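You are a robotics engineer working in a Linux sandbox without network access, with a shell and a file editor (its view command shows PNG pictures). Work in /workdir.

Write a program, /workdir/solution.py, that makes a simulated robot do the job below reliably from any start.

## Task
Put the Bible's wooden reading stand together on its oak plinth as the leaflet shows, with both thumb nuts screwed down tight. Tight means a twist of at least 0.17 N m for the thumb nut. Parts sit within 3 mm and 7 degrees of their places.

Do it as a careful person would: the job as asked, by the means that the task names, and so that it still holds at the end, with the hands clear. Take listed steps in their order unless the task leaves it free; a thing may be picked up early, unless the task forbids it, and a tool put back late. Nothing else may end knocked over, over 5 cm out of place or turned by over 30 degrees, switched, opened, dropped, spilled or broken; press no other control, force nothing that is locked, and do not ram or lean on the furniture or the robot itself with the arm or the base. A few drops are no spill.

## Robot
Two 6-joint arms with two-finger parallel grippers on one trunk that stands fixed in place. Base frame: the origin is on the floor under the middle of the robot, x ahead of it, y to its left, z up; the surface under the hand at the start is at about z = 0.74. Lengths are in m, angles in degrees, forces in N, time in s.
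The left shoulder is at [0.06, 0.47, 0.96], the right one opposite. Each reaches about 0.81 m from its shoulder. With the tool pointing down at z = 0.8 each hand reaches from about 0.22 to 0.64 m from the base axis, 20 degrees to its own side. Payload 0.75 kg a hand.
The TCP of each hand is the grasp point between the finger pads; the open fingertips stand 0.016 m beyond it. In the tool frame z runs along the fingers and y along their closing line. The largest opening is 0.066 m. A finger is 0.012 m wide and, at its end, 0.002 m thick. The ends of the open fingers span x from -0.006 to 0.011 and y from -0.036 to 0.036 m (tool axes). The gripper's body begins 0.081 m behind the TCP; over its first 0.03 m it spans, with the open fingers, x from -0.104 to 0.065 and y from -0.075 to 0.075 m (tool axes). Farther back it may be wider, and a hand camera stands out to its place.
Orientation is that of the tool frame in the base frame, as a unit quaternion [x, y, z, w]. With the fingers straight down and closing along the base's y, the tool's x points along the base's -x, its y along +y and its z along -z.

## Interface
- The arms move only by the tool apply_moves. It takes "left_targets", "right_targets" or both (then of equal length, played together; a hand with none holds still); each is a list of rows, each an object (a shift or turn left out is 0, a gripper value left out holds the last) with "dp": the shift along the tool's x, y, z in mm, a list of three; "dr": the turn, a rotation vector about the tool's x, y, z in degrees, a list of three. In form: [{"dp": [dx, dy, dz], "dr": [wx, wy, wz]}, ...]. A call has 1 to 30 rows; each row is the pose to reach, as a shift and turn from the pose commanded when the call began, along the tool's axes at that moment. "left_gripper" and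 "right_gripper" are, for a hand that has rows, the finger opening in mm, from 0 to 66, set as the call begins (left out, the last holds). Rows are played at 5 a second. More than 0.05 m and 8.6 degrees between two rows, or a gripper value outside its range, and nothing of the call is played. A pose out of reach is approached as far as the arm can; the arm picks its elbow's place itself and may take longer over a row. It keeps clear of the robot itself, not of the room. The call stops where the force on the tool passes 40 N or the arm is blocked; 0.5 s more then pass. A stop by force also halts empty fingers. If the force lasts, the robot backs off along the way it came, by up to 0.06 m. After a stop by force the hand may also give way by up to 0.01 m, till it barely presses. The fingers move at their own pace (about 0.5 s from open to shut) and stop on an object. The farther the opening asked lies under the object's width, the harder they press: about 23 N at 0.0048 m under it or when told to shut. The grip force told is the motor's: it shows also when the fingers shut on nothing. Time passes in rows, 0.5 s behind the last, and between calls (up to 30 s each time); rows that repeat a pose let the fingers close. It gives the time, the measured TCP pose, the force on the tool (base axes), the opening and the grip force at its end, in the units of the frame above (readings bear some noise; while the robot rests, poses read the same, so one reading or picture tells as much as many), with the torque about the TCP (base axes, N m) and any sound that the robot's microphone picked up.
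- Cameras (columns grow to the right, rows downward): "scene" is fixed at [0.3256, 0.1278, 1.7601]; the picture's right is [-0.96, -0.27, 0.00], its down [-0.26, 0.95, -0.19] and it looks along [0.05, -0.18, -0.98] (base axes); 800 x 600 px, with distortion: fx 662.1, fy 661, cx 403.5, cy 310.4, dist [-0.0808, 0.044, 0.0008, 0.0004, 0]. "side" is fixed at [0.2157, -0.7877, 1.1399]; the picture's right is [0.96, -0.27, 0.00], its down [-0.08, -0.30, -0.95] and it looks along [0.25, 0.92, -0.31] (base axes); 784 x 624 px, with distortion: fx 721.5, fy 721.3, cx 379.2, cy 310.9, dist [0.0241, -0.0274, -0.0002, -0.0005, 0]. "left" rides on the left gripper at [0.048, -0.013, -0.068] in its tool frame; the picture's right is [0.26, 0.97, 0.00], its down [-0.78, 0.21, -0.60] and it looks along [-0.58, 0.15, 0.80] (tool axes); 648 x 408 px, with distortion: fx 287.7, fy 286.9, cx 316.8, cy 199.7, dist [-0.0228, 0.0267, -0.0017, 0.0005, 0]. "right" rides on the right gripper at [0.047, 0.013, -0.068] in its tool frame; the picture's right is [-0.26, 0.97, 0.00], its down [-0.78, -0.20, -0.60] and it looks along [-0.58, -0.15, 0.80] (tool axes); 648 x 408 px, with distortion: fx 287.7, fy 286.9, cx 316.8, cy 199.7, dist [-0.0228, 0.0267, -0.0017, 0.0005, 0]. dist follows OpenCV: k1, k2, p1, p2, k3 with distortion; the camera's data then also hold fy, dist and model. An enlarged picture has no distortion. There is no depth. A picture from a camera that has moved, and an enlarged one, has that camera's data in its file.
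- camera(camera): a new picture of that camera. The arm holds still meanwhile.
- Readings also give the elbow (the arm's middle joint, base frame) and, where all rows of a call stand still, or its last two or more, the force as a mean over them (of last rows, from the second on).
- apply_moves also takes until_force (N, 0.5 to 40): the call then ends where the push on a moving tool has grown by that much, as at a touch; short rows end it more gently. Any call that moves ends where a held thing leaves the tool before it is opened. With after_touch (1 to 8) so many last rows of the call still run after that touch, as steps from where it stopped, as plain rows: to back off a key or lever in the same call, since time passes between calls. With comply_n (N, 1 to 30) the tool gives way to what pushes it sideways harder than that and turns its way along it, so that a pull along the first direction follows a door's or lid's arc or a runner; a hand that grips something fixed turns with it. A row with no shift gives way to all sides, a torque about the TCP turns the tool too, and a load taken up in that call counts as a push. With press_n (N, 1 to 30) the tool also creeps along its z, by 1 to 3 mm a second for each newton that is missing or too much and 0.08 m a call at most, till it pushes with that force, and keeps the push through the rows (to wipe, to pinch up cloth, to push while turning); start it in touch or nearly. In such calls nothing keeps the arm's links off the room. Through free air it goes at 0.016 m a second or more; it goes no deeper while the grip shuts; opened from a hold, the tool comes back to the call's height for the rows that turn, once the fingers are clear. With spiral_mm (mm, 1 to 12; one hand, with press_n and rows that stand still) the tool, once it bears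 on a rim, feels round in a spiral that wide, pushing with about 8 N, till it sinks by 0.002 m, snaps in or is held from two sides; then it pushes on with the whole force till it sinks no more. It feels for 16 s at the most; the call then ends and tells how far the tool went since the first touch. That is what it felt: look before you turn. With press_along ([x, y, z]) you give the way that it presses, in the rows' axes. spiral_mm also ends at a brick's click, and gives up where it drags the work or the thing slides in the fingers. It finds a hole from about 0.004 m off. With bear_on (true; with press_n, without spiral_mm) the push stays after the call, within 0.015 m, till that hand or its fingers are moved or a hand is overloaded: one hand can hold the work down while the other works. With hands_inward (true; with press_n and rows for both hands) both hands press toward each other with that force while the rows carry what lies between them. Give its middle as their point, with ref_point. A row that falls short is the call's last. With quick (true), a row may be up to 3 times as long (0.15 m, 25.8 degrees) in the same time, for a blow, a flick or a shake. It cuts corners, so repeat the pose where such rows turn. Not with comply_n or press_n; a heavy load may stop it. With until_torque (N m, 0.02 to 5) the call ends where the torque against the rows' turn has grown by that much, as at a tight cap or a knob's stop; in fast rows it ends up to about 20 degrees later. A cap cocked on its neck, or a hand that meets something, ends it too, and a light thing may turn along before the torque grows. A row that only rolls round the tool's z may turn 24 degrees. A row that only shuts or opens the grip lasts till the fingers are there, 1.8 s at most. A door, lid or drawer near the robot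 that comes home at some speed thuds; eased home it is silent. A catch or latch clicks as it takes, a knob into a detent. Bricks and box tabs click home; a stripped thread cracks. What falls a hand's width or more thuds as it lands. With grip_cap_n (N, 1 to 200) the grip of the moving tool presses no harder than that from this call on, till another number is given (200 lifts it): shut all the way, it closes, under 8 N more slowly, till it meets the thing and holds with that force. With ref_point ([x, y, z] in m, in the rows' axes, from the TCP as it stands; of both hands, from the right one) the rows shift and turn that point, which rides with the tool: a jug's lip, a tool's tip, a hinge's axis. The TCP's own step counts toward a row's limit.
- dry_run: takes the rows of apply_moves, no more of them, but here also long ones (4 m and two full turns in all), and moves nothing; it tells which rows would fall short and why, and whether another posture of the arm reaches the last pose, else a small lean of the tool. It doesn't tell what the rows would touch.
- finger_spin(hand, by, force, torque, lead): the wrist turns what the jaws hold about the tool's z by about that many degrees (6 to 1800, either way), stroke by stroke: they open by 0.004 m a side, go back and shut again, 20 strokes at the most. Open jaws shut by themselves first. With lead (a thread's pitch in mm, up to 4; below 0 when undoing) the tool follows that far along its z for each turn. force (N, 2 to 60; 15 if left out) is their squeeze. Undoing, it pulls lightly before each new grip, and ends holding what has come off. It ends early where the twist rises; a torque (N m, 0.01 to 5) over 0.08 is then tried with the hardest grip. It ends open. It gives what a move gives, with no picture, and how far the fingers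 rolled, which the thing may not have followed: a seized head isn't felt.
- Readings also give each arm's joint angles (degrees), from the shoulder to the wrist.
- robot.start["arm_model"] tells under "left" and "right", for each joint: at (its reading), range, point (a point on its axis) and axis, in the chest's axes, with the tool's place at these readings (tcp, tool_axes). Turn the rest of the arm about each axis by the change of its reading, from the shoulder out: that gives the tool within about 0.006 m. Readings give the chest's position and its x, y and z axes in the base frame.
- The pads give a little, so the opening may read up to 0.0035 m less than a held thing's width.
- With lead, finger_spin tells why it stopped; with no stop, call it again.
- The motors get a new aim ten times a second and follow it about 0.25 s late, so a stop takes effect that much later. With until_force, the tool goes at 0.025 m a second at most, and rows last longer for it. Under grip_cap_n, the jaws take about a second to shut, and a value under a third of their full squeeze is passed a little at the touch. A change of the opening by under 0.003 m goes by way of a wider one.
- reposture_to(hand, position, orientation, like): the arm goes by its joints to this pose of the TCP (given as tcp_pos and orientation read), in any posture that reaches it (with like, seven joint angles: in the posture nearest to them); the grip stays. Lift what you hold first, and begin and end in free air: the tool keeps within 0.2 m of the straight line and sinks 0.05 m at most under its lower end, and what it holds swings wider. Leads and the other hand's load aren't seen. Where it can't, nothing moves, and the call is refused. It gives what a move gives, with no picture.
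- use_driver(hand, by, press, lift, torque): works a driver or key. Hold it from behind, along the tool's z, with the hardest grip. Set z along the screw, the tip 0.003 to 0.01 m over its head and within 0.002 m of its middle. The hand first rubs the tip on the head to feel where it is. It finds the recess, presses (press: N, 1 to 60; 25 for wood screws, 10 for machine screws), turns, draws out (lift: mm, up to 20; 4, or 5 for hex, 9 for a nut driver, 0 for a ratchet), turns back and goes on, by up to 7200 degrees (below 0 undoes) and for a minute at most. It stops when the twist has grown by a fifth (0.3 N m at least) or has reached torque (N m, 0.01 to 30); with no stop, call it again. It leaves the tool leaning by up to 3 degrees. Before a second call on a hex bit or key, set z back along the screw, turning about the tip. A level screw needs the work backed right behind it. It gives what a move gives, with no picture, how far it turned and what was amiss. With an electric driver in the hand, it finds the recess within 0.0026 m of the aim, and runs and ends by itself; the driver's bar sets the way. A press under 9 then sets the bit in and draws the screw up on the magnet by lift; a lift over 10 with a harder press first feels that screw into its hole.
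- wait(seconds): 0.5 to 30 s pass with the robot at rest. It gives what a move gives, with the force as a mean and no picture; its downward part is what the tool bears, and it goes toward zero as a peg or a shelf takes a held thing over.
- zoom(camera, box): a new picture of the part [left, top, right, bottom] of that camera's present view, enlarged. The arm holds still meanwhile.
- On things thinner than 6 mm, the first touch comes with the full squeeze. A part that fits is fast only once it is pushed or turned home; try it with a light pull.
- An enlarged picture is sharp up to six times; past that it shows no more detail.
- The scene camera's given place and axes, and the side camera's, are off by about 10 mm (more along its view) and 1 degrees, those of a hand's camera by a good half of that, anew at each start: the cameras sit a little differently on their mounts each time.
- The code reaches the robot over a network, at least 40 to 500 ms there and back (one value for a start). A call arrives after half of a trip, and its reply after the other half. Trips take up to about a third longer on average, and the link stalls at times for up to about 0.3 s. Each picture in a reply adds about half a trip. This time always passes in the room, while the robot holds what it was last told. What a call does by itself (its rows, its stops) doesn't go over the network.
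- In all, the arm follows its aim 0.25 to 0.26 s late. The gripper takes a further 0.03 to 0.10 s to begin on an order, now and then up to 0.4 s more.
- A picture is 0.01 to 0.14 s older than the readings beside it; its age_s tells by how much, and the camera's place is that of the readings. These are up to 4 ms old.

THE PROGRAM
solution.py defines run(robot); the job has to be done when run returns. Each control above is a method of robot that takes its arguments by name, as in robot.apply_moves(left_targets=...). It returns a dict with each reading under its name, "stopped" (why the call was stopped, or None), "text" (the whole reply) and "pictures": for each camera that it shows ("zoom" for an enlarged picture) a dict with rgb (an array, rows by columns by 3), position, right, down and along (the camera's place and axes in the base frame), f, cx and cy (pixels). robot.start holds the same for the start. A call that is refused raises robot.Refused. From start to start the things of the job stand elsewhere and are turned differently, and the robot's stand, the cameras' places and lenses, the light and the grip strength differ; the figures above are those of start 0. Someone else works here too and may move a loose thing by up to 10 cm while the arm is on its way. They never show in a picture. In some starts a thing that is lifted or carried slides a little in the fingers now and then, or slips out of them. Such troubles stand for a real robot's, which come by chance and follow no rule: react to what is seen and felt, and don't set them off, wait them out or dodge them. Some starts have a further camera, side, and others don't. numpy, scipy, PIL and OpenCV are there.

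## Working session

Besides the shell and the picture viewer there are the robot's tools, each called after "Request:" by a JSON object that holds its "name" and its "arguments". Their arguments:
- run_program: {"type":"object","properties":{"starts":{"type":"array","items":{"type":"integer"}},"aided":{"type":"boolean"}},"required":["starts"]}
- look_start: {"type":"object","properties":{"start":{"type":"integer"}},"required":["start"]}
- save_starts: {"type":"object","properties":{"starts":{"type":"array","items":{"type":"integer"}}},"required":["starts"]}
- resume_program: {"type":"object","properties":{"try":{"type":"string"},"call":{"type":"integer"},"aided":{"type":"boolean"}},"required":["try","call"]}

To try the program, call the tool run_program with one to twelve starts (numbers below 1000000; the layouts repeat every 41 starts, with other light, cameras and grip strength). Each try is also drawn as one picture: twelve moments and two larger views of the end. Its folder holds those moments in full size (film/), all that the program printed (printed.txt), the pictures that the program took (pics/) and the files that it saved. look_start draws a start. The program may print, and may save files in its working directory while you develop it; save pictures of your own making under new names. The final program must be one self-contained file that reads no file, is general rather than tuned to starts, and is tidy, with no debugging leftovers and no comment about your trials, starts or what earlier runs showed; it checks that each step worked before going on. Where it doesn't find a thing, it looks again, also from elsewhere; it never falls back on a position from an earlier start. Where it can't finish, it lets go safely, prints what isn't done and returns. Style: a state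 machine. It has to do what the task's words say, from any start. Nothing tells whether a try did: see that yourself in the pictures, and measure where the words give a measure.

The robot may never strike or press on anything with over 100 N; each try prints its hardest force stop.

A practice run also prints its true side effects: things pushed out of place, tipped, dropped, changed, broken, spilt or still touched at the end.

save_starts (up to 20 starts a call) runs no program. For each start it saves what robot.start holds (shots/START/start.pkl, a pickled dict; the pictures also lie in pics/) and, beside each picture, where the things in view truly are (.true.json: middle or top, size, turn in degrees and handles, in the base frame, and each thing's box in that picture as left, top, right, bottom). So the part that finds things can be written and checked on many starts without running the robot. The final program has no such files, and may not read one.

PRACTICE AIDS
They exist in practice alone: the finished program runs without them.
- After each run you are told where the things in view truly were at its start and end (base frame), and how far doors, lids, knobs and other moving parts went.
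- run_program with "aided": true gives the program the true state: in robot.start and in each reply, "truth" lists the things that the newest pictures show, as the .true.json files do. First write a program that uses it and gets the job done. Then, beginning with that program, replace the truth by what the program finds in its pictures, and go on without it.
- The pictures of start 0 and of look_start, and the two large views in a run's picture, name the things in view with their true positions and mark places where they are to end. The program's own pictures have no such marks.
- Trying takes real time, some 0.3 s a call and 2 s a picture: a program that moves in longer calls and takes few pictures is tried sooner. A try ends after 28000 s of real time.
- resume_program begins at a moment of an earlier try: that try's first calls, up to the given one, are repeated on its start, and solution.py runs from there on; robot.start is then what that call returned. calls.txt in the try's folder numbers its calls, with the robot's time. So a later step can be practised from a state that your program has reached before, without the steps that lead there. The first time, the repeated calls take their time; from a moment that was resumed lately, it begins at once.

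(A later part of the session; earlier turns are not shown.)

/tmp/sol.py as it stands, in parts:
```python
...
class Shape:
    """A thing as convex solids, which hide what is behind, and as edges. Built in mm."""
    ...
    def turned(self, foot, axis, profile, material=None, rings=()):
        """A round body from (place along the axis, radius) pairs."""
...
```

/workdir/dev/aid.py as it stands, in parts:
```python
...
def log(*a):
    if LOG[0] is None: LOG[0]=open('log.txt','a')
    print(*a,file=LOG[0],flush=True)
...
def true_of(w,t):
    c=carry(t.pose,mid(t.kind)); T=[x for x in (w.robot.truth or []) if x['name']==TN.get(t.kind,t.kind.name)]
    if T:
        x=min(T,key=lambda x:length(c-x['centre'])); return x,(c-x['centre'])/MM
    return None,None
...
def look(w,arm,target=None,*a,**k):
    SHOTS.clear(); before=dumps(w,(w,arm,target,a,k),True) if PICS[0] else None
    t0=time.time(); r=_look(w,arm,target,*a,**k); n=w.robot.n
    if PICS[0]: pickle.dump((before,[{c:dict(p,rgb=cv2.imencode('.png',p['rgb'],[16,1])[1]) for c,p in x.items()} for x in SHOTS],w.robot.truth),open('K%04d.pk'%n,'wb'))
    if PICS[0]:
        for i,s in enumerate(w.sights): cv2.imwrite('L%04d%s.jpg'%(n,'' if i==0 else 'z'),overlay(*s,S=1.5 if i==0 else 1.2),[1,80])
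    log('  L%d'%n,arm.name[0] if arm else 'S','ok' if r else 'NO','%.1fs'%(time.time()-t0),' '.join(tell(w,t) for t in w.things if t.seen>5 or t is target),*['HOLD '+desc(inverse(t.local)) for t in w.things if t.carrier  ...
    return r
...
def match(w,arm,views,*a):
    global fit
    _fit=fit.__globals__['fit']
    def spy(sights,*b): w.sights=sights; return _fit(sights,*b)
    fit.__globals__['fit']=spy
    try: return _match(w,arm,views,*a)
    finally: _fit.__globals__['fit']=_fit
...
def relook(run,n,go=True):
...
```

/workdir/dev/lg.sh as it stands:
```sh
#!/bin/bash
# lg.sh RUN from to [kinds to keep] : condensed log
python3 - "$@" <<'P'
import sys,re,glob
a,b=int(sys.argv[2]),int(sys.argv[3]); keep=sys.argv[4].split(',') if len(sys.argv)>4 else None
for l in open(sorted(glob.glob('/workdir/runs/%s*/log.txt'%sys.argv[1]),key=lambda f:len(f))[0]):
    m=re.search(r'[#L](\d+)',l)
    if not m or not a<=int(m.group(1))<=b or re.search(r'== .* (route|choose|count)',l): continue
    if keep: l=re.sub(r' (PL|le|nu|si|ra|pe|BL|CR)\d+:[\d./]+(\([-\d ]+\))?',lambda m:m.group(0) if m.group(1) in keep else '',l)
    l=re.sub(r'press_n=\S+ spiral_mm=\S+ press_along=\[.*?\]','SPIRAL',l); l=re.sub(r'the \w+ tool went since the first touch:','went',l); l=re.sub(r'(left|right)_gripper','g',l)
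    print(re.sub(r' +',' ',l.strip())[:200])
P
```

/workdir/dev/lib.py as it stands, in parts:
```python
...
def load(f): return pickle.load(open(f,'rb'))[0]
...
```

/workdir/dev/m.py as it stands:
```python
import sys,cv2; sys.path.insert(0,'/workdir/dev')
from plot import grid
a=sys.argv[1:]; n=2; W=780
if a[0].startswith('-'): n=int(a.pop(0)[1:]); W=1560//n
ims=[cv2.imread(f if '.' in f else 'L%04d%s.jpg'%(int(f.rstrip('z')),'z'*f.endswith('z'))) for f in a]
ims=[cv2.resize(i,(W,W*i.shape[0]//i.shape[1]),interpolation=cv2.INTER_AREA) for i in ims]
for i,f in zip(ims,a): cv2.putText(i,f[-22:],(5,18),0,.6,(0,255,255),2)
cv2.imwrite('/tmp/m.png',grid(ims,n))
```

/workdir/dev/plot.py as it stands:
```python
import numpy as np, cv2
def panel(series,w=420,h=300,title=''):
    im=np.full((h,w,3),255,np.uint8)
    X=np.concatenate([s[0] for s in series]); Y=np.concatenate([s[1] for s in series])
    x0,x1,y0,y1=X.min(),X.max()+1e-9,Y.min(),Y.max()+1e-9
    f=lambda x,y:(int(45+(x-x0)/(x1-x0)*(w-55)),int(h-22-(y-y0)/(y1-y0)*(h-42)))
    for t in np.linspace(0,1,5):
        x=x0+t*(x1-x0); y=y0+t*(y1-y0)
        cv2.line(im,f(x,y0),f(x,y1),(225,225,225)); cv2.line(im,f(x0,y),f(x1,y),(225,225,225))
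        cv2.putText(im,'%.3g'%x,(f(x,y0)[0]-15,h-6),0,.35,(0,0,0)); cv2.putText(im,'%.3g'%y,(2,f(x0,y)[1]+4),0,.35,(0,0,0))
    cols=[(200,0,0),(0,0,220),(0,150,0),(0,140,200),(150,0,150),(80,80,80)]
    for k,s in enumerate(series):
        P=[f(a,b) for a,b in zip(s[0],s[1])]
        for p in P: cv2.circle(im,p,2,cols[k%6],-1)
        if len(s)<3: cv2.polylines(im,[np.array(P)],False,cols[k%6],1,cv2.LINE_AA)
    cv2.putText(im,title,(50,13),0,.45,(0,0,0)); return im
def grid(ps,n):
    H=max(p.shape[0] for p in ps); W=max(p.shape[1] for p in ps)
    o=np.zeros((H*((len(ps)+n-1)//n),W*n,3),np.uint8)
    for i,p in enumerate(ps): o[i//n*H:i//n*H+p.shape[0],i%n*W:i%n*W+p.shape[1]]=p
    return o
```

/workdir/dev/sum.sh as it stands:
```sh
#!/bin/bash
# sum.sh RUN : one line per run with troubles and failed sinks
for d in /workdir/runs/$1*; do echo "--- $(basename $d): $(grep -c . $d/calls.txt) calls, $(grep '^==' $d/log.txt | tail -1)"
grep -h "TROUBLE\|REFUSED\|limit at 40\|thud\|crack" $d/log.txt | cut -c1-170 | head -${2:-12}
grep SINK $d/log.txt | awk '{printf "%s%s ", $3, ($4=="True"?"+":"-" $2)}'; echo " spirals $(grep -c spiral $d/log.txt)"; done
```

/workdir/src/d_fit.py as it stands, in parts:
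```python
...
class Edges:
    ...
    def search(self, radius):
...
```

View /tmp/m.png

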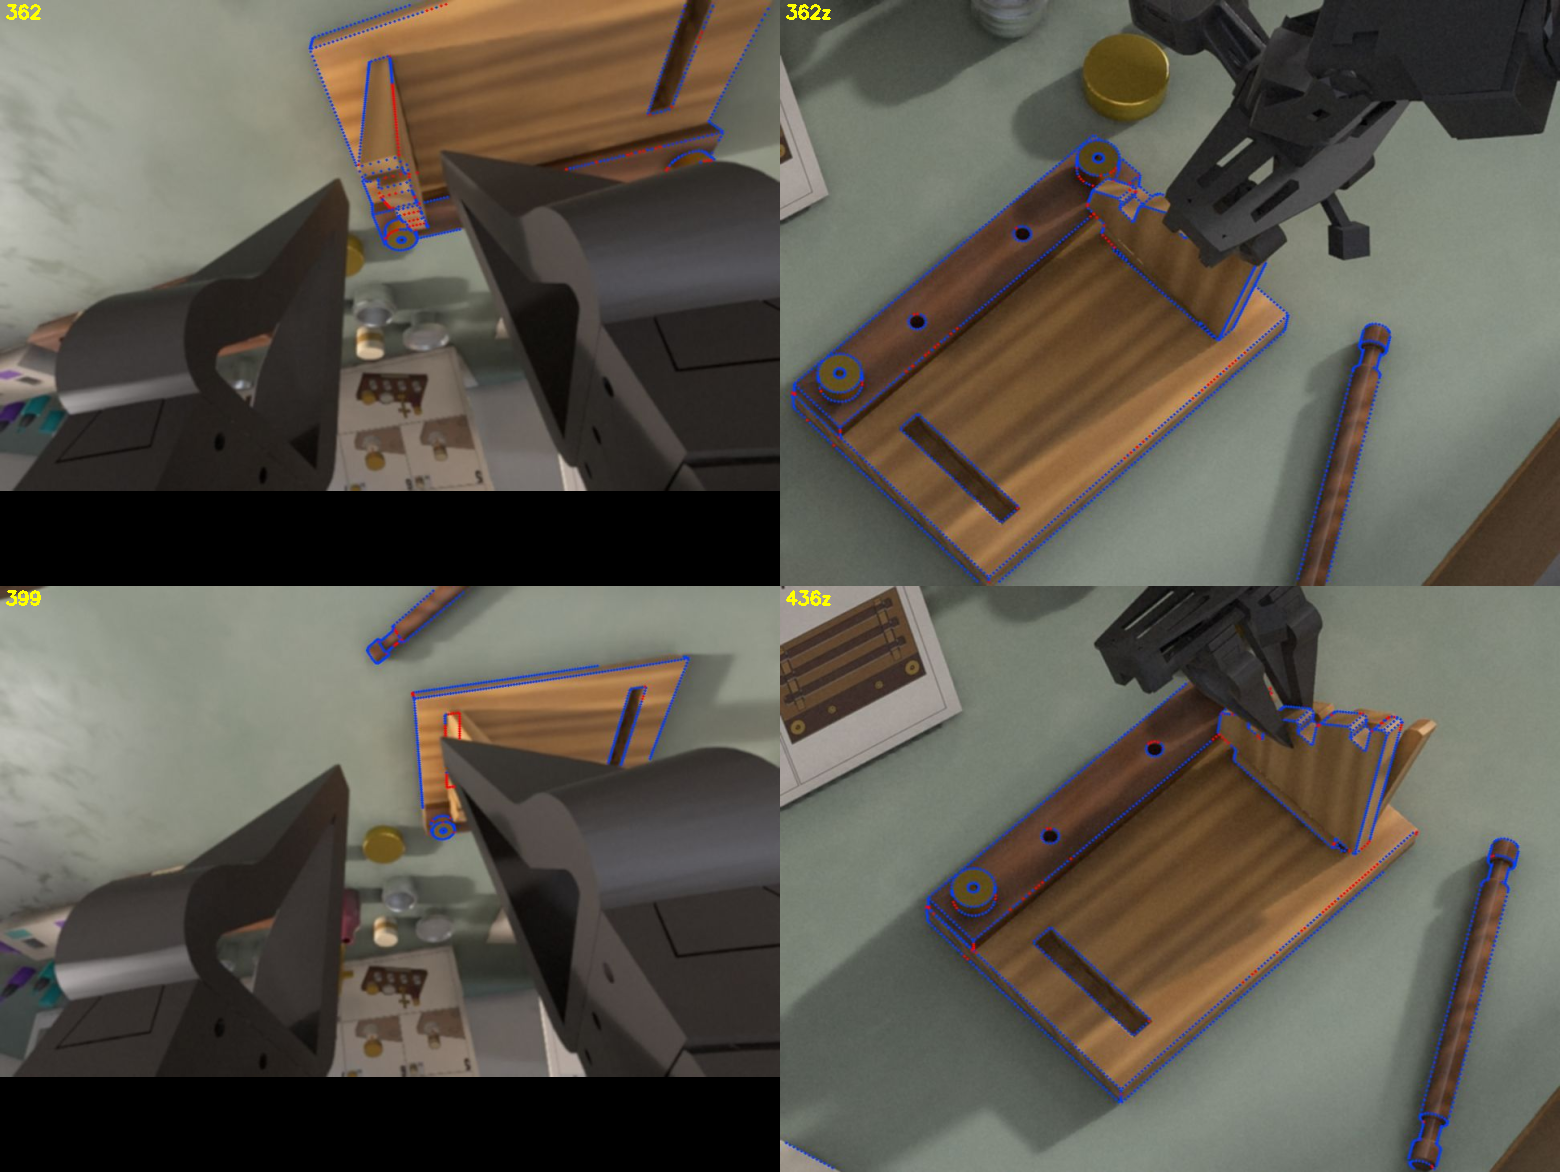

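```bash
cd /workdir/dev; ./lg.sh 037_start49 715 750 PL,pe,ra | cut -c1-220;  ./lg.sh 037_start14 820 845 PL,pe | cut -c1-200 | grep -v "^L[0-9]* S"; ./sum.sh 037 | grep -v TROUBLE
```

```text
#715 1232s n2 r [ 384.2 -233.4 798. ] F[ 5 2 -5] o11.7 tz-0.03
#716 1236s n2 r [ 385.1 -231.1 788.7] F[0 0 3] o11.4 tz-0.08 SPIRAL went [-0.0014, 0.0015, -0.0095] | stopped in row 2 (right hand): it sank and bears again, or is held from two sides
SINK #716 pe True [-0.3 -0.5 14.4] [2.9 4.6 0.4]
#718 1238s n4 r [ 383.9 -232.4 804.2] F[ 6 3 -5] o11.7 tz-0.02
#719 1241s n8 r [ 385. -234.8 802.5] F[4 2 5] o11.7 tz0.10
L720 r ok 1.2s PL66:0.47/0.9(21 6 0) ra105:0.70/0.7(22 6 0) pe46:0.65/0.8(20 5 1) HOLD p[ 9.4 0.1 22.1] r[ 0.13 -119.12 -0.02]
#721 1243s n2 r [ 381.6 -238.4 801.1] F[ 5 3 -7] o11.7 tz-0.05
#722 1244s n2 r [ 379.2 -238. 797.5] F[-3 0 6] o11.7 tz-0.11
#723 1245s n2 r [ 381. -238.7 796.8] F[-5 -2 7] o11.7 tz0.06
#724 1247s n4 r [ 381.7 -238.6 793.5] F[-8 -3 9] o11.7 tz-0.11
#725 1248s n4 r [ 382.5 -238.4 793.2] F[-10 -7 16] o11.7 tz0.14
#726 1250s n2 r [ 381.5 -238.8 792.8] F[-3 -1 -5] o11.7 tz-0.06
#727 1256s n2 r [ 381.6 -238. 784.4] F[-1 -1 4] o11.7 tz-0.09 SPIRAL went [-0.0014, -0.0007, -0.0098] | stopped in row 2 (right hand): it sank and bears again, or is held from two sides
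SINK #727 pe True [-0.3 -0.3 14.2] [-0. -1.2 1.2]
#729 1258s n4 r [ 381.8 -237.9 801.3] F[ 5 2 -7] o11.7 tz-0.03
#730 1260s n6 r [ 381.4 -237.4 800.4] F[5 2 4] o11.7 tz0.05
L731 r ok 1.2s PL65:0.58/1.0(21 6 0) ra101:0.74/0.7(22 6 0) pe56:0.66/0.8(22 5 1) HOLD p[ 8.5 0. 20.1] r[ 0.25 -115.19 -0.17]
#732 1262s n2 r [ 379.9 -242.4 798.2] F[2 1 0] o11.7 tz-0.10
#733 1263s n2 r [ 378.7 -242.9 795.7] F[3 1 4] o11.7 tz-0.02
#734 1264s n2 r [ 378.8 -242.9 795.5] F[-1 0 6] o11.7 tz0.02
#735 1266s n4 r [ 379. -243.1 793.6] F[-9 -4 23] o11.7 tz-0.21
#736 1268s n4 r [ 380.9 -244.3 795.1] F[2 0 6] o11.7 tz-0.29 stopped in row 4 (right hand): the force on the tool passed its limit at 40 N (the readings are from after the stop)
!! #736 TROUBLE the right arm was stopped in row 4 (right hand): the force on the tool passed its limit at 40 N (the readings are from after the stop); the commanded pose is now the measured one
== #736 1268s/1492s recover pe
#737 1270s n5 r [ 378.9 -244.3 855.3] F[ 8 2 -6] o11.7 tz0.02
#738 1271s n2 r [ 378.5 -245.1 853.8] F[ 1 -2 -4] o11.7 tz0.13
== #739 1271s/1495s search pe
L741 S ok 1.9s PL224:0.78/0.9(21 2 0) ra224:0.68/0.6(22 2 0) ra224:0.72/0.7(22 2 0) ra195:0.75/0.8(23 2 -0) pe5:0.70/0.8(22 5 1)
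L742 S ok 2.0s PL7:0.94/0.0(21 2 0) pe28:0.85/0.8(20 5 -0)
L743 S ok 1.8s pe33:0.86/0.8(21 5 -0)
== #743 1271s/1502s make_way pe
== #743 1271s/1504s hand_over pe l[1 0 53 t35 c4.2] at p[414.1 -11.1 894.5] r[ 1.83 -34.82 -69.83]
#744 1278s n2 r [ 380. -241.6 865.3] F[3 2 0] o11.7 tz0.07
#745 1282s n14 r [388.9 -22.8 918.2] F[-10 -8 2] o11.7 tz0.21
L746 r ok 1.3s PL16:0.78/1.0(22 4 0) pe90:0.95/1.0(21 6 -0) pe61:0.76/1.0(22 4 1) HOLD p[ 9.3 0.1 20.7] r[ -0.05 -114.62 0.34]
#747 1288s n19 l [368.7 57.3 991.3] F[-10 9 -1] o28.8 tz-0.23 g=28.8
L748 l ok 1.9s PL73:0.75/0.8(22 3 0) ra25:0.57/0.4(24 3 0) pe83:0.86/0.9(20 6 -0) pe6:0.96/0.9(21 4 -1)
#749 1291s n6 l [370. 19.8 951.4] F[-10 9 0] o28.8 tz-0.26
L750 l ok 1.4s PL55:0.67/0.8(22 3 0) ra27:0.66/0.8(23 3 0) pe8:0.94/0.9(21 4 -1)
#820 1462s n2 r [ 530.3 -345.9 825.1] F[-14 -7 2] o11.5 tz-0.13
#821 1463s n2 r [ 531.3 -345.8 824.5] F[-17 -7 2] o11.5 tz0.09
#822 1465s n2 r [ 530.3 -346.3 824.8] F[-10 -5 0] o11.5 tz0.15
#823 1466s n4 r [ 531.4 -346. 819.2] F[-8 -3 2] o11.5 tz-0.01
#824 1468s n4 r [ 530.7 -346.2 816.9] F[-15 -6 5] o11.5 tz-0.03
#825 1469s n4 r [ 531. -346.3 816.8] F[-9 -3 7] o11.5 tz-0.14
#826 1471s n4 r [ 532.3 -346.6 816.5] F[-6 -3 9] o11.5 tz-0.13
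#827 1472s n2 r [ 532.2 -346.8 816.6] F[-9 -3 4] o11.5 tz0.20
#828 1490s n2 r [ 530.1 -347. 811.4] F[ 1 -1 10] o9.5 tz-0.02 SPIRAL went [-0.002, -0.0001, -0.005]
SINK #828 pe True [-0.4 0. 14.3] [ 0.5 -1. 0.9]
#830 1492s n2 r [ 530.2 -346.8 811.4] F[ 2 0 11] o9.5 tz-0.14
#831 1493s n2 r [ 526.8 -339.8 803.9] F[5 2 2] o28.3 tz-0.05 g=28.8
#832 1495s n7 r [ 524.4 -303.9 830.7] F[-18 -11 2] o28.3 tz0.14
L834 r NO 3.8s PL208:0.78/1.0(-29 9 0) pe51:0.05/0.0(-110 47 43)
!! #834 TROUBLE the right camera does not show the page peg where it should be
== #834 1495s/1863s recover pe
#835 1500s n2 r [ 520.5 -301. 830.9] F[ 9 5 -5] o28.3 tz0.13
#836 1504s n16 r [ 358. -584.2 1030.2] F[10 -4 3] o28.3 tz0.02
== #836 1504s/1866s search pe
== #843 1504s/1877s make_way pe
== #843 1504s/1878s approach pe r[-2 0 51 t90 c4.9]
#844 1517s n24 r [ 593.4 -406.2 812.9] F[-18 -1 2] o28.3 tz-0.01 g=28.8
L845 r ok 1.2s PL104:0.88/0.4(-31 9 0) pe97:0.70/1.0(-31 6 -1)
== #845 1517s/1883s pick pe
--- 037_start14: 957 calls, == #957 1721s/2064s report pe
le+ nu+ nu+ si+ si-#446 si-#460 si+ si+ ra-#682 ra+ ra+ ra+ pe+ pe+ pe+ pe+  spirals 5
--- 037_start21: 689 calls, == #689 1036s/1365s search pe
le+ nu+ nu-#246 nu-#254 nu-#262 nu-#272 nu+ si+ si+ ra-#498 ra+ ra+ ra+  spirals 2
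--- 037_start41: 646 calls, == #646 1016s/1401s report pe
le+ nu-#148 nu-#159 nu+ nu+ si+ si+ ra+ ra+ ra+ pe+ pe+  spirals 1
--- 037_start42: 712 calls, == #712 1343s/1593s report pe
le+ nu+ nu+ si+ si+ ra+ ra+ ra+ pe+ pe+  spirals 0
--- 037_start43: 496 calls, == #496 864s/1248s search nu
le+ nu+ nu+  spirals 0
--- 037_start47: 762 calls, == #762 1307s/1541s report pe
le+ nu+ nu+ si+ si+ ra+ ra+ ra+ pe+ pe+  spirals 1
--- 037_start48: 366 calls, == #366 666s/854s search le
 spirals 0
--- 037_start49: 919 calls, == #919 1618s/1798s report pe
   #736 1268s n4 r [ 380.9 -244.3  795.1] F[2 0 6] o11.7 tz-0.29 stopped in row 4 (right hand): the force on the tool passed its limit at 40 N (the readings are from afte
le+ nu-#197 nu+ nu+ si+ si+ ra+ ra+ ra+ pe+ pe+ pe+ pe+  spirals 3
```

```bash
cd /workdir/runs; python3 - <<'E'
import glob,re
for f in sorted(glob.glob('03[2-7]*/log.txt')):
    hold=None; sp=False; look=''
    for l in open(f):
        m=re.search(r'HOLD p\[(.*?)\] r\[(.*?)\]',l)
        if m: hold=([round(float(x)) for x in m.group(1).split()],[round(float(x)) for x in m.group(2).split()]); look=' '.join(re.findall(r'(?:PL|le|pe)\d+:\S+?\([-\d ]+\)',l)); sp=''
        if 'spiral' in l: sp='SPIRAL '+str(re.findall(r'touch: (\[.*?\])',l))
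        if 'SINK' in l and ' pe ' in l: print(f[:11],l.split()[1],l.split()[3],hold[0],hold[1][1],sp,'|',look[:110])
E
sed -n 98,140p /workdir/dev/aid.py
```

```text
035_start11 #679 True [13, 0, 27] -131  | PL49:0.83/1.0(-6 -6 0) pe25:0.66/0.8(-6 -4 -1) le51:0.79/0.6(-6 -4 -1)
035_start11 #731 True [-6, 0, 31] 125  | PL92:0.82/0.9(-5 -5 0) pe53:0.85/0.9(-7 -5 1) pe49:0.97/0.8(-5 -4 0) le109:0.68/0.4(-6 -3 -0)
035_start4/ #651 True [10, 0, 59] -145  | PL28:0.66/1.0(10 11 0) pe8:0.84/0.8(12 11 -3) le108:0.59/0.8(11 11 -1)
035_start4/ #700 True [10, 0, 58] -145  | PL62:0.62/0.9(10 10 0) pe8:0.96/0.9(10 12 -3) le100:0.55/0.6(11 11 -1)
035_start5/ #660 True [12, 0, 26] -133 SPIRAL ['[-0.0022, -0.0007, -0.0118]'] | PL103:0.88/0.7(6 1 0) pe23:0.64/0.7(6 0 -1) le76:0.63/1.0(6 0 -0)
035_start5/ #710 True [10, 1, 59] -145 SPIRAL ['[0.0027, -0.002, -0.0141]'] | PL57:0.60/0.5(6 0 0) pe53:0.75/0.7(7 -0 -1) pe6:1.00/0.9(6 1 -6) le85:0.50/0.9(7 0 -0)
035_start5/ #721 True [8, 0, 56] -144  | PL55:0.60/0.4(6 -0 0) pe51:0.75/0.7(7 -0 -1) pe6:0.98/0.8(8 -0 -8) le73:0.49/0.8(7 -0 -1)
036_start32 #626 True [-7, 0, 32] 131  | PL73:0.88/1.0(8 -0 0) le110:0.79/0.9(8 -1 -1) pe78:0.73/0.8(8 -1 0)
036_start32 #710 True [7, 0, 64] -160  | PL94:0.86/1.0(8 0 0) le90:0.74/0.9(9 0 -2) pe12:0.63/0.9(8 -1 -4)
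036_start5/ #737 False [12, 0, 26] -132 SPIRAL ['[0.0001, 0.0003, -0.0005]'] | PL105:0.85/0.7(6 2 0) pe24:0.72/0.8(7 2 -1) le74:0.35/0.6(4 -56 -1)
036_start5/ #750 False [12, 0, 25] -131 SPIRAL ['[-0.0001, 0.0003, -0.0005]'] | PL86:0.86/0.6(6 2 0) pe27:0.66/0.7(7 1 -1) le54:0.53/0.5(3 -55 -1)
036_start5/ #758 False [12, 0, 24] -129  | PL84:0.84/0.7(7 1 0) pe30:0.70/0.7(7 1 -1) le46:0.49/0.5(2 -55 -1)
036_start5/ #767 False [12, 0, 24] -129  | PL105:0.87/0.7(7 1 0) pe30:0.65/0.8(7 1 -1) le68:0.34/0.5(2 -55 -1)
036_start5/ #776 False [12, 0, 24] -129  | PL109:0.86/0.7(7 1 0) pe30:0.54/0.7(6 1 -1) le79:0.35/0.6(2 -55 -1)
036_start5/ #784 False [12, 0, 24] -129  | PL106:0.86/0.7(7 1 0) pe30:0.63/0.8(7 1 -1) le70:0.34/0.5(2 -55 -1)
036_start5/ #792 False [12, 0, 24] -129  | PL108:0.87/0.7(7 1 0) pe30:0.58/0.8(6 1 -0) le75:0.33/0.6(2 -55 -1)
036_start5/ #801 False [12, 0, 25] -129  | PL109:0.84/0.7(7 1 0) pe30:0.63/0.8(7 1 -0) le69:0.42/0.6(2 -55 -1)
036_start5/ #821 False [12, 0, 24] -129 SPIRAL ['[-0.0031, -0.0003, -0.0021]'] | PL105:0.85/0.7(7 1 0) pe30:0.64/0.8(7 1 -0) le71:0.35/0.5(3 -55 -1)
036_start5/ #835 False [12, 0, 24] -130 SPIRAL ['[-0.0017, 0.0077, -0.0031]'] | PL89:0.84/0.7(7 1 0) pe31:0.59/0.7(7 1 -1) le50:0.48/0.5(3 -55 -2)
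036_start5/ #927 False [10, 0, 22] -133 SPIRAL ['[-0.002, -0.0007, -0.0005]'] | PL88:0.83/0.6(5 0 0) pe23:0.74/0.7(7 -1 2) le69:0.46/0.5(1 -56 -1)
036_start5/ #938 False [11, 0, 24] -132 SPIRAL ['[-0.0025, 0.0018, -0.0012]'] | PL79:0.83/0.7(6 0 0) pe23:0.72/0.6(7 1 -0) le47:0.50/0.5(2 -55 -1)
036_start5/ #948 False [10, 0, 20] -124  | PL82:0.84/0.7(7 1 0) pe46:0.66/0.8(8 0 1) le42:0.55/0.5(1 -55 -1)
036_start5/ #959 False [10, 0, 20] -123  | PL119:0.85/0.8(6 1 0) pe49:0.66/0.8(7 1 0) le68:0.43/0.6(1 -55 -1)
036_start5/ #967 False [10, 0, 20] -123  | PL125:0.85/0.8(6 1 0) pe49:0.65/0.8(8 1 -0) le73:0.45/0.5(1 -55 -1)
036_start5/ #976 False [10, 0, 21] -122  | PL120:0.85/0.8(6 1 0) pe49:0.66/0.9(7 1 -1) le72:0.43/0.6(1 -55 -1)
036_start5/ #984 False [10, 0, 21] -123  | PL124:0.86/0.8(6 1 0) pe49:0.67/0.8(8 0 -0) le76:0.40/0.6(1 -55 -1)
036_start5/ #993 False [10, 0, 20] -123  | PL123:0.87/0.8(6 1 0) pe49:0.69/0.9(7 1 -0) le75:0.45/0.6(0 -55 -1)
036_start5/ #1048 False [10, 0, 23] -134 SPIRAL ['[-0.0049, 0.0059, -0.0029]'] | PL96:0.90/0.7(5 1 0) pe21:0.74/0.7(6 1 2) le75:0.33/0.6(0 -54 -2)
037_start14 #813 True [10, 1, 60] -144  | PL27:0.97/0.9(-31 10 0) pe8:0.79/0.7(-31 8 -6) le111:0.71/0.9(-31 9 -1)
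037_start14 #828 True [11, 1, 57] -142 SPIRAL ['[-0.002, -0.0001, -0.005]'] | PL26:0.96/1.0(-31 10 0) pe11:0.57/0.8(-29 6 -6) le102:0.73/0.8(-31 8 -1)
037_start14 #899 True [7, 1, 61] -160  | PL23:0.95/0.6(-29 11 0) le113:0.61/0.9(-30 10 -0) pe8:0.72/0.9(-29 10 -3)
037_start14 #947 True [16, 1, 57] -140  | PL56:0.50/0.7(-31 8 0) pe12:0.94/0.8(-31 8 -4) le93:0.44/0.8(-32 7 -1) pe29:0.77/0.5(-32 6 0)
037_start41 #587 True [-4, 0, 33] 132 SPIRAL ['[-0.0009, 0.0017, -0.0122]'] | PL142:0.73/0.9(-10 -0 0) pe67:0.80/0.8(-10 1 -1) le124:0.78/0.9(-10 -1 -1)
037_start41 #637 True [9, 0, 23] -133  | PL26:0.92/0.8(-9 1 0) pe18:0.74/0.6(-8 -1 4) pe52:0.97/0.7(-9 1 1) le115:0.52/0.8(-9 1 -1)
037_start42 #587 True [10, 0, 25] -133  | PL43:0.77/1.0(3 5 0) pe25:0.69/0.8(3 7 -0) le64:0.71/0.9(3 6 -1)
037_start42 #703 True [10, 0, 26] -133  | PL4:0.89/0.9(1 6 0) pe24:0.66/0.8(1 7 -0) pe26:0.96/0.7(1 7 0) le72:0.69/0.9(0 7 -0)
037_start47 #605 True [-6, 0, 32] 130 SPIRAL ['[-0.0012, 0.002, -0.0109]'] | PL38:0.57/0.5(13 -10 0) pe85:0.88/0.6(13 -9 1) le45:0.89/0.1(13 -10 -0)
037_start47 #751 True [12, 0, 30] -131  | PL113:0.90/1.0(12 -7 0) pe25:0.71/0.9(13 -7 -3) le43:0.63/0.6(12 -8 -0)
037_start49 #716 True [10, 0, 27] -133 SPIRAL ['[-0.0014, 0.0015, -0.0095]'] | PL57:0.71/0.9(20 4 0) pe19:0.72/0.7(20 4 -1) le62:0.69/0.7(21 3 -0)
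037_start49 #727 True [9, 0, 22] -119 SPIRAL ['[-0.0014, -0.0007, -0.0098]'] | PL66:0.47/0.9(21 6 0) pe46:0.65/0.8(20 5 1) le30:0.84/0.8(21 5 -0)
037_start49 #791 True [9, 0, 24] -133 SPIRAL ['[-0.0046, -0.0038, -0.0017]'] | PL24:0.70/0.9(22 5 0) pe19:0.75/0.7(22 4 3) le63:0.64/0.4(21 4 0)
037_start49 #909 True [10, 0, 27] -132  | PL104:0.83/1.0(22 5 0) pe21:0.60/0.9(22 4 -2) le50:0.65/0.8(22 5 0)
class Halt(BaseException): pass
def instrument(job,until,most):
    count=[0]; T0=time.time()
    def wrap_state(name):
        f=getattr(Job,name)
        def g(self):
            w=self.world; n=w.robot.n
            if name not in('route','choose','check','report') and not glob.glob('c%04d*'%n): save(self,'c%04d_%s'%(n,name),name)
            o='== #%d %.0fs/%.0fs %s %s'%(n,w.robot.t,time.time()-T0,name,AB[self.part.kind] if self.part else '')
            if name=='approach': o+=' '+hd(self.plan.hold)
            if name=='hand_over': o+=' '+hd(self.plan.taker)+' at '+desc(self.plan.pose)
            log(o); count[0]+=1
            if until(self,name) or count[0]>most: print('HALT',o); raise Halt
            try: return f(self)
            except (Trouble,w.robot.Refused) as e: log('!! #%d TROUBLE'%w.robot.n,e); print('#%d %s:'%(w.robot.n,name),end=' '); raise
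        g.__name__=name; setattr(Job,name,g)
    for name in STATES:
        if hasattr(Job,name): wrap_state(name)
STATES='unblock withdraw approach wake survey make_way slide choose route pick hand_over lay_down insert screw check inspect recover give_up report reseat search'.split()
def main(robot,resume=None,skip=(),until=lambda job,name:False,most=400,state=None,pics=True):
    PICS[0]=pics
    if resume: job,st=restore(robot,resume)
    else: job,st=Job(Counted(robot)),'wake'
    for k in skip: job.seated[k]=Thing(STEPS[k][0],np.eye(4))
    instrument(job,until,most)
    try: job.run(getattr(job,state or st))
    except Halt: pass
    return job
def err(arm,T): d=difference(arm.pose,T); return '%s %s F%s o%.1f'%((d[:3]/MM).round(1),(d[3:]/DEG).round(1),arm.reply[arm.name+'_wrist_force'],arm.opening/MM)
_sink=Hands.sink
def sink(self,thing,goal,*b):
    a=(thing.pose-goal)[:3,3]/MM; r=_sink(self,thing,goal,*b); log('  SINK #%d'%self.world.robot.n,AB[thing.kind],r,a.round(1),((thing.pose-goal)[:3,3]/MM).round(1)); return r
Hands.sink=sink
```

```bash
cd /workdir/dev; ./lg.sh 037_start14 770 832 PL,pe,le | cut -c1-200 | grep -v "^L[0-9]* S"; cd ../runs/037_start14; python3 ../../dev/m.py -2 $(ls L07[89]*.jpg L080*.jpg | grep -v z | tail -6)
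```

```text
L770 r ok 3.4s PL311:0.80/1.0(-29 9 0) le174:0.86/0.6(-30 7 -2)
== #770 1368s/1760s check ra
== #770 1368s/1761s approach pe l[-1 0 23 t58 c2.7]
#771 1376s n14 r [ 361.2 -583.8 1031.4] F[ 9 -4 1] o23.7 tz-0.03
#772 1381s n24 l [443.1 117.3 832.3] F[ 0 -1 4] o29.4 tz0.33 g=28.8
#773 1383s n3 l [440.8 118.8 808.3] F[-5 8 4] o29.4 tz0.08
L774 l ok 0.8s pe55:0.93/0.9(-23 9 0) pe81:0.91/0.9(-24 10 0)
== #774 1383s/1768s pick pe
#775 1385s n5 l [471.6 115.8 788.1] F[-5 7 6] o29.4 tz-0.12
L776 l ok 0.8s pe38:0.97/0.8(-23 9 0) pe77:0.83/0.9(-24 10 0)
#777 1387s n3 l [485.9 116. 783.3] F[-6 7 6] o29.4 tz0.24
#778 1388s n2 l [490.3 115.4 782.7] F[-4 5 6] o29.4 tz0.13
#779 1390s n2 l [492.2 115.1 779.9] F[-5 8 6] o29.4 tz0.05
#780 1391s n2 l [494.9 115.2 781.5] F[-5 4 4] o29.4 tz0.25
#781 1392s n2 l [495.2 115.3 781.3] F[-4 2 5] o11.5 tz0.15 g=0.0
#782 1394s n6 l [495.1 115.7 805.1] F[ 6 -9 -11] o11.5 tz0.13
L783 l ok 0.9s pe9:0.97/0.6(-24 10 0) pe34:0.87/0.9(-25 10 1) HOLD p[-5.4 0.1 31.9] r[ -0.24 120.78 -0.42]
== #783 1394s/1776s hand_over pe r[1 0 53 t35 c3.3] at p[400. 10.1 886.5] r[ 9.03 9.03 -89.67]
#784 1397s n2 l [494.8 116.2 814. ] F[ 6 -9 -11] o11.5 tz0.15
#785 1403s n27 l [426.1 -1.9 914.4] F[ 8 -7 -6] o11.5 tz-0.30
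L786 l ok 1.2s PL145:0.70/0.7(-29 9 0) pe37:0.83/1.0(-25 12 1) le65:0.91/0.7(-30 7 -1) HOLD p[-5.4 0.1 32.2] r[ -0.46 121.16 -0.8 ]
#787 1409s n19 r [ 433.8 -83.2 1001.1] F[-10 -7 -1] o28.8 tz0.16 g=28.8
L788 r ok 1.3s PL78:0.71/1.0(-30 9 0) pe67:0.96/0.9(-23 7 0) pe9:0.93/1.0(-24 11 -2)
#789 1412s n6 r [435.1 -46.1 963.6] F[-8 -8 1] o28.8 tz0.23
L790 r ok 1.0s PL59:0.57/1.0(-30 9 0) pe67:0.94/0.9(-23 7 0) pe9:0.91/1.0(-24 12 -4)
#791 1414s n3 r [435.5 -33.3 954.1] F[-10 -9 0] o28.8 tz0.25
#792 1415s n2 r [435.1 -30.5 951.3] F[-10 -8 1] o28.8 tz0.31
#793 1416s n2 r [435.3 -27.3 949.9] F[-10 -8 0] o28.8 tz0.26
#794 1418s n2 r [436. -27.2 950.1] F[-6 -5 1] o11.5 tz0.27 g=0.0
#795 1419s n2 l [428.8 -2.3 918.8] F[ 8 -5 -3] o11.5 tz-0.35
#796 1421s n2 l [428.9 -2.3 919. ] F[1 0 1] o28.6 tz-0.01 g=28.8
#797 1424s n11 l [426.2 63.7 980.9] F[ 12 -10 -3] o28.6 tz0.35
#798 1425s n2 r [437. -26.9 950.4] F[-5 -4 2] o11.5 tz-0.01 g=0.0
#799 1430s n19 l [ 336.9 566.8 1030.1] F[9 3 1] o28.6 tz0.00
L800 r ok 1.1s PL21:0.62/1.0(-30 8 0) pe79:0.92/0.9(-23 8 0) pe8:0.93/1.0(-25 12 -5) HOLD p[10.3 0.4 58.9] r[ 0.03 -144.56 -0.35]
== #800 1430s/1798s insert pe
#801 1437s n28 r [ 497.1 -258.3 898.6] F[-15 -8 0] o11.5 tz-0.03
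#802 1439s n9 r [ 533.7 -343. 843.1] F[-13 -6 1] o11.5 tz-0.04
L803 r ok 1.5s PL28:0.89/1.0(-30 10 0) pe8:0.78/0.7(-30 8 -5) le116:0.72/0.9(-31 8 -1) HOLD p[10.2 0.6 59.3] r[ 0.03 -144.38 -0.51]
#804 1442s n3 r [ 534.2 -344.4 832.7] F[0 1 4] o11.5 tz-0.12
L805 r ok 1.4s PL27:0.97/0.9(-31 10 0) pe8:0.79/0.7(-31 8 -6) le111:0.71/0.9(-31 9 -1) HOLD p[10.3 0.6 59.8] r[ 0.03 -144.46 -0.57]
#806 1444s n2 r [ 534.2 -344.7 833.3] F[2 1 1] o11.5 tz0.06
#807 1445s n2 r [ 530.9 -346.4 829.1] F[9 5 1] o11.5 tz-0.14
#808 1447s n2 r [ 530.9 -347. 828.5] F[-4 -1 3] o11.5 tz-0.12
#809 1448s n4 r [ 530.4 -346.9 823. ] F[-13 -6 3] o11.5 tz-0.12
#810 1450s n4 r [ 531.3 -345.6 820.5] F[-6 -3 4] o11.5 tz-0.12
#811 1451s n4 r [ 532.5 -345.5 820. ] F[-10 -4 8] o11.5 tz0.02
#812 1453s n4 r [ 534.4 -349.2 818.1] F[11 4 11] o11.8 tz-0.11
#813 1454s n3 r [ 535.5 -349.7 817.2] F[ 2 1 13] o11.5 tz-0.03
SINK #813 pe True [-0.4 -0.5 14.8] [ 5.3 -3.3 3.6]
#815 1456s n3 r [ 534. -350.7 828.3] F[ 1 0 -1] o11.5 tz0.11
#816 1458s n2 r [ 529.9 -346. 831.5] F[-1 -1 -1] o11.5 tz0.03
L817 r ok 1.1s PL26:0.96/1.0(-31 10 0) pe11:0.57/0.8(-29 6 -6) le102:0.73/0.8(-31 8 -1) HOLD p[11.3 1.2 57.3] r[ -0.68 -141.63 1.05]
#818 1460s n2 r [ 530.5 -346.7 830.4] F[-8 -4 2] o11.5 tz-0.17
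#819 1461s n2 r [ 530.5 -346.9 827.6] F[-10 -5 3] o11.5 tz-0.19
#820 1462s n2 r [ 530.3 -345.9 825.1] F[-14 -7 2] o11.5 tz-0.13
#821 1463s n2 r [ 531.3 -345.8 824.5] F[-17 -7 2] o11.5 tz0.09
#822 1465s n2 r [ 530.3 -346.3 824.8] F[-10 -5 0] o11.5 tz0.15
#823 1466s n4 r [ 531.4 -346. 819.2] F[-8 -3 2] o11.5 tz-0.01
#824 1468s n4 r [ 530.7 -346.2 816.9] F[-15 -6 5] o11.5 tz-0.03
#825 1469s n4 r [ 531. -346.3 816.8] F[-9 -3 7] o11.5 tz-0.14
#826 1471s n4 r [ 532.3 -346.6 816.5] F[-6 -3 9] o11.5 tz-0.13
#827 1472s n2 r [ 532.2 -346.8 816.6] F[-9 -3 4] o11.5 tz0.20
#828 1490s n2 r [ 530.1 -347. 811.4] F[ 1 -1 10] o9.5 tz-0.02 SPIRAL went [-0.002, -0.0001, -0.005]
SINK #828 pe True [-0.4 0. 14.3] [ 0.5 -1. 0.9]
#830 1492s n2 r [ 530.2 -346.8 811.4] F[ 2 0 11] o9.5 tz-0.14
#831 1493s n2 r [ 526.8 -339.8 803.9] F[5 2 2] o28.3 tz-0.05 g=28.8
#832 1495s n7 r [ 524.4 -303.9 830.7] F[-18 -11 2] o28.3 tz0.14
```

View /tmp/m.png

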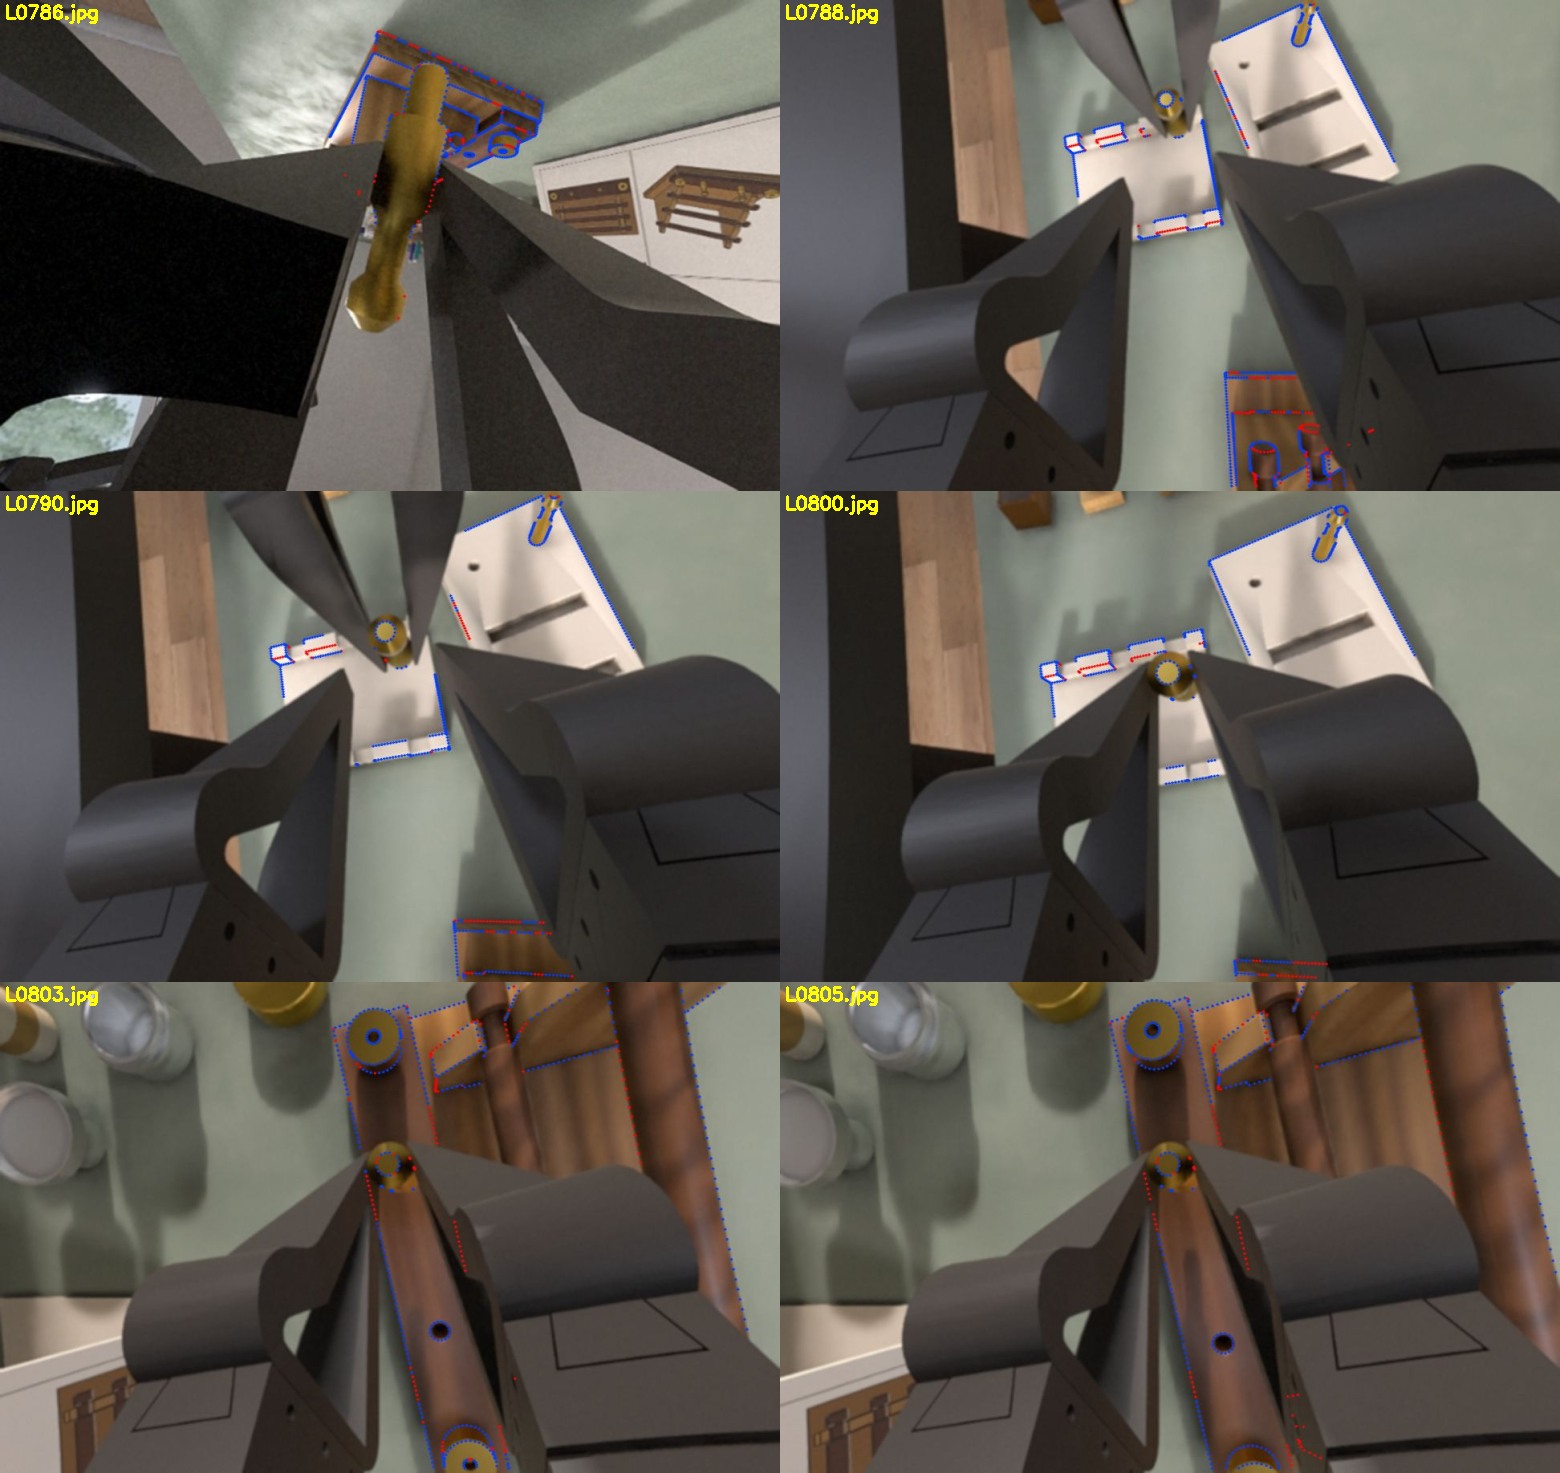

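```bash
cd /workdir/dev; cat lib.py | head -20; cat > t19.py <<'E'
"""held pegs in logged looks: error against truth with variants of the shape"""
from aid import *
import aid,re,io
def variant(top,rings):
    shape = Shape(BRASS)
    profile = [(0, 3), (2, 3.9), (12, 3.9), (12, 6.4), (29, 6.4), (34, 4), (45, 4), (49.5, 6.4), (53, 6.4), (58, top)]
    shape.turned(ORIGIN, EZ, profile, rings=rings); return shape
V=[variant(3.3,(0,12,58)),variant(3.3,(0,12,29,53,58)),variant(3.05,(0,12,29,53,58)),variant(3.05,(0,12,29,53))]
for f in sorted(glob.glob('/workdir/runs/03[5-7]*/log.txt')):
    run=f.split('/')[-2]; last=None
    if run=='036_start5': continue
    for l in open(f):
        m=re.match(r'\s*L(\d+) r .*HOLD.*r\[\s*\S+\s+(\S+)',l)
        if m: last=(int(m.group(1)),float(m.group(2)))
        if 'SINK' in l and ' pe ' in l:
            o=''
            for v in V:
                w,arm,t=relook(run,last[0],False); aid.LOG[0]=io.StringIO(); p=w.load(arm); p.shape=v
                w0=w
                b,shots,tr=pickle.load(open('/workdir/runs/%s/K%04d.pk'%(run,last[0]),'rb'))
                pic={c:dict(q,rgb=cv2.imdecode(q['rgb'],1)) for c,q in shots[0].items()}
                w.robot.camera=lambda **k:{'pictures':pic}
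                for _ in range(3): w.look(arm,t)
                ref=true_of(w,w.all(ledge_kind)[0])[1]; x,d=true_of(w,p)
                o+=' | %2d %.2f %s'%(p.seen,p.support,(d-(ref if ref is not None else 0)*np.array([1,1,0])).round(1))
            print(run,last,o,flush=True)
E
./py t19.py
```

```text
import glob,pickle,sys,os
sys.path.insert(0,'/workdir/dev')
exec(''.join(open(f).read() for f in sorted(glob.glob('/workdir/src/[a-z]_*.py'))))
from plot import panel,grid
np.set_printoptions(precision=3,suppress=True,linewidth=200)
def overlay(view,bodies,S=2,peaks=True,crop=False,gamma=.8):
    im=cv2.resize((255*(view.rgb[:,:,::-1]/255)**gamma).astype(np.uint8),None,fx=S,fy=S,interpolation=cv2.INTER_CUBIC)
    e=Edges(view,bodies,[],4)
    ag=(e.strengths*np.exp(-.5*(e.offsets/1.5)**2)).max(1) if len(e.points) else []
    for p,a in zip(e.pixels,ag):
        q=((p+.5)*S-.5)*16
        cv2.circle(im,(int(q[0]),int(q[1])),18,(255,60,0) if a>.4 else (0,0,255),-1,cv2.LINE_AA,4)
    if crop and len(e.points):
        lo=np.maximum((e.pixels.min(0)-15)*S,0).astype(int); hi=((e.pixels.max(0)+15)*S).astype(int); im=im[lo[1]:hi[1],lo[0]:hi[0]]
    return im
def load(f): return pickle.load(open(f,'rb'))[0]
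def desc(T): return 'p%s r%s'%((T[:3,3]*1000).round(1),(turn_vector(T[:3,:3])/DEG).round(2))
def loadpng(f):
    import json
    p=json.load(open(f[:-4]+'.json')); p['rgb']=cv2.imread(f)[:,:,::-1]; return pTraceback (most recent call last):
  File "/workdir/dev/t19.py", line 23, in <module>
    for _ in range(3): w.look(arm,t)
                       ~~~~~~^^^^^^^
  File "/workdir/dev/aid.py", line 43, in look
    t0=time.time(); r=_look(w,arm,target,*a,**k); n=w.robot.n
                      ~~~~~^^^^^^^^^^^^^^^^^^^^^
  File "<string>", line 1222, in look
  File "<string>", line 1162, in hand_view
  File "<string>", line 1051, in picture
AttributeError: 'Arm' object has no attribute 'told_mount'
```

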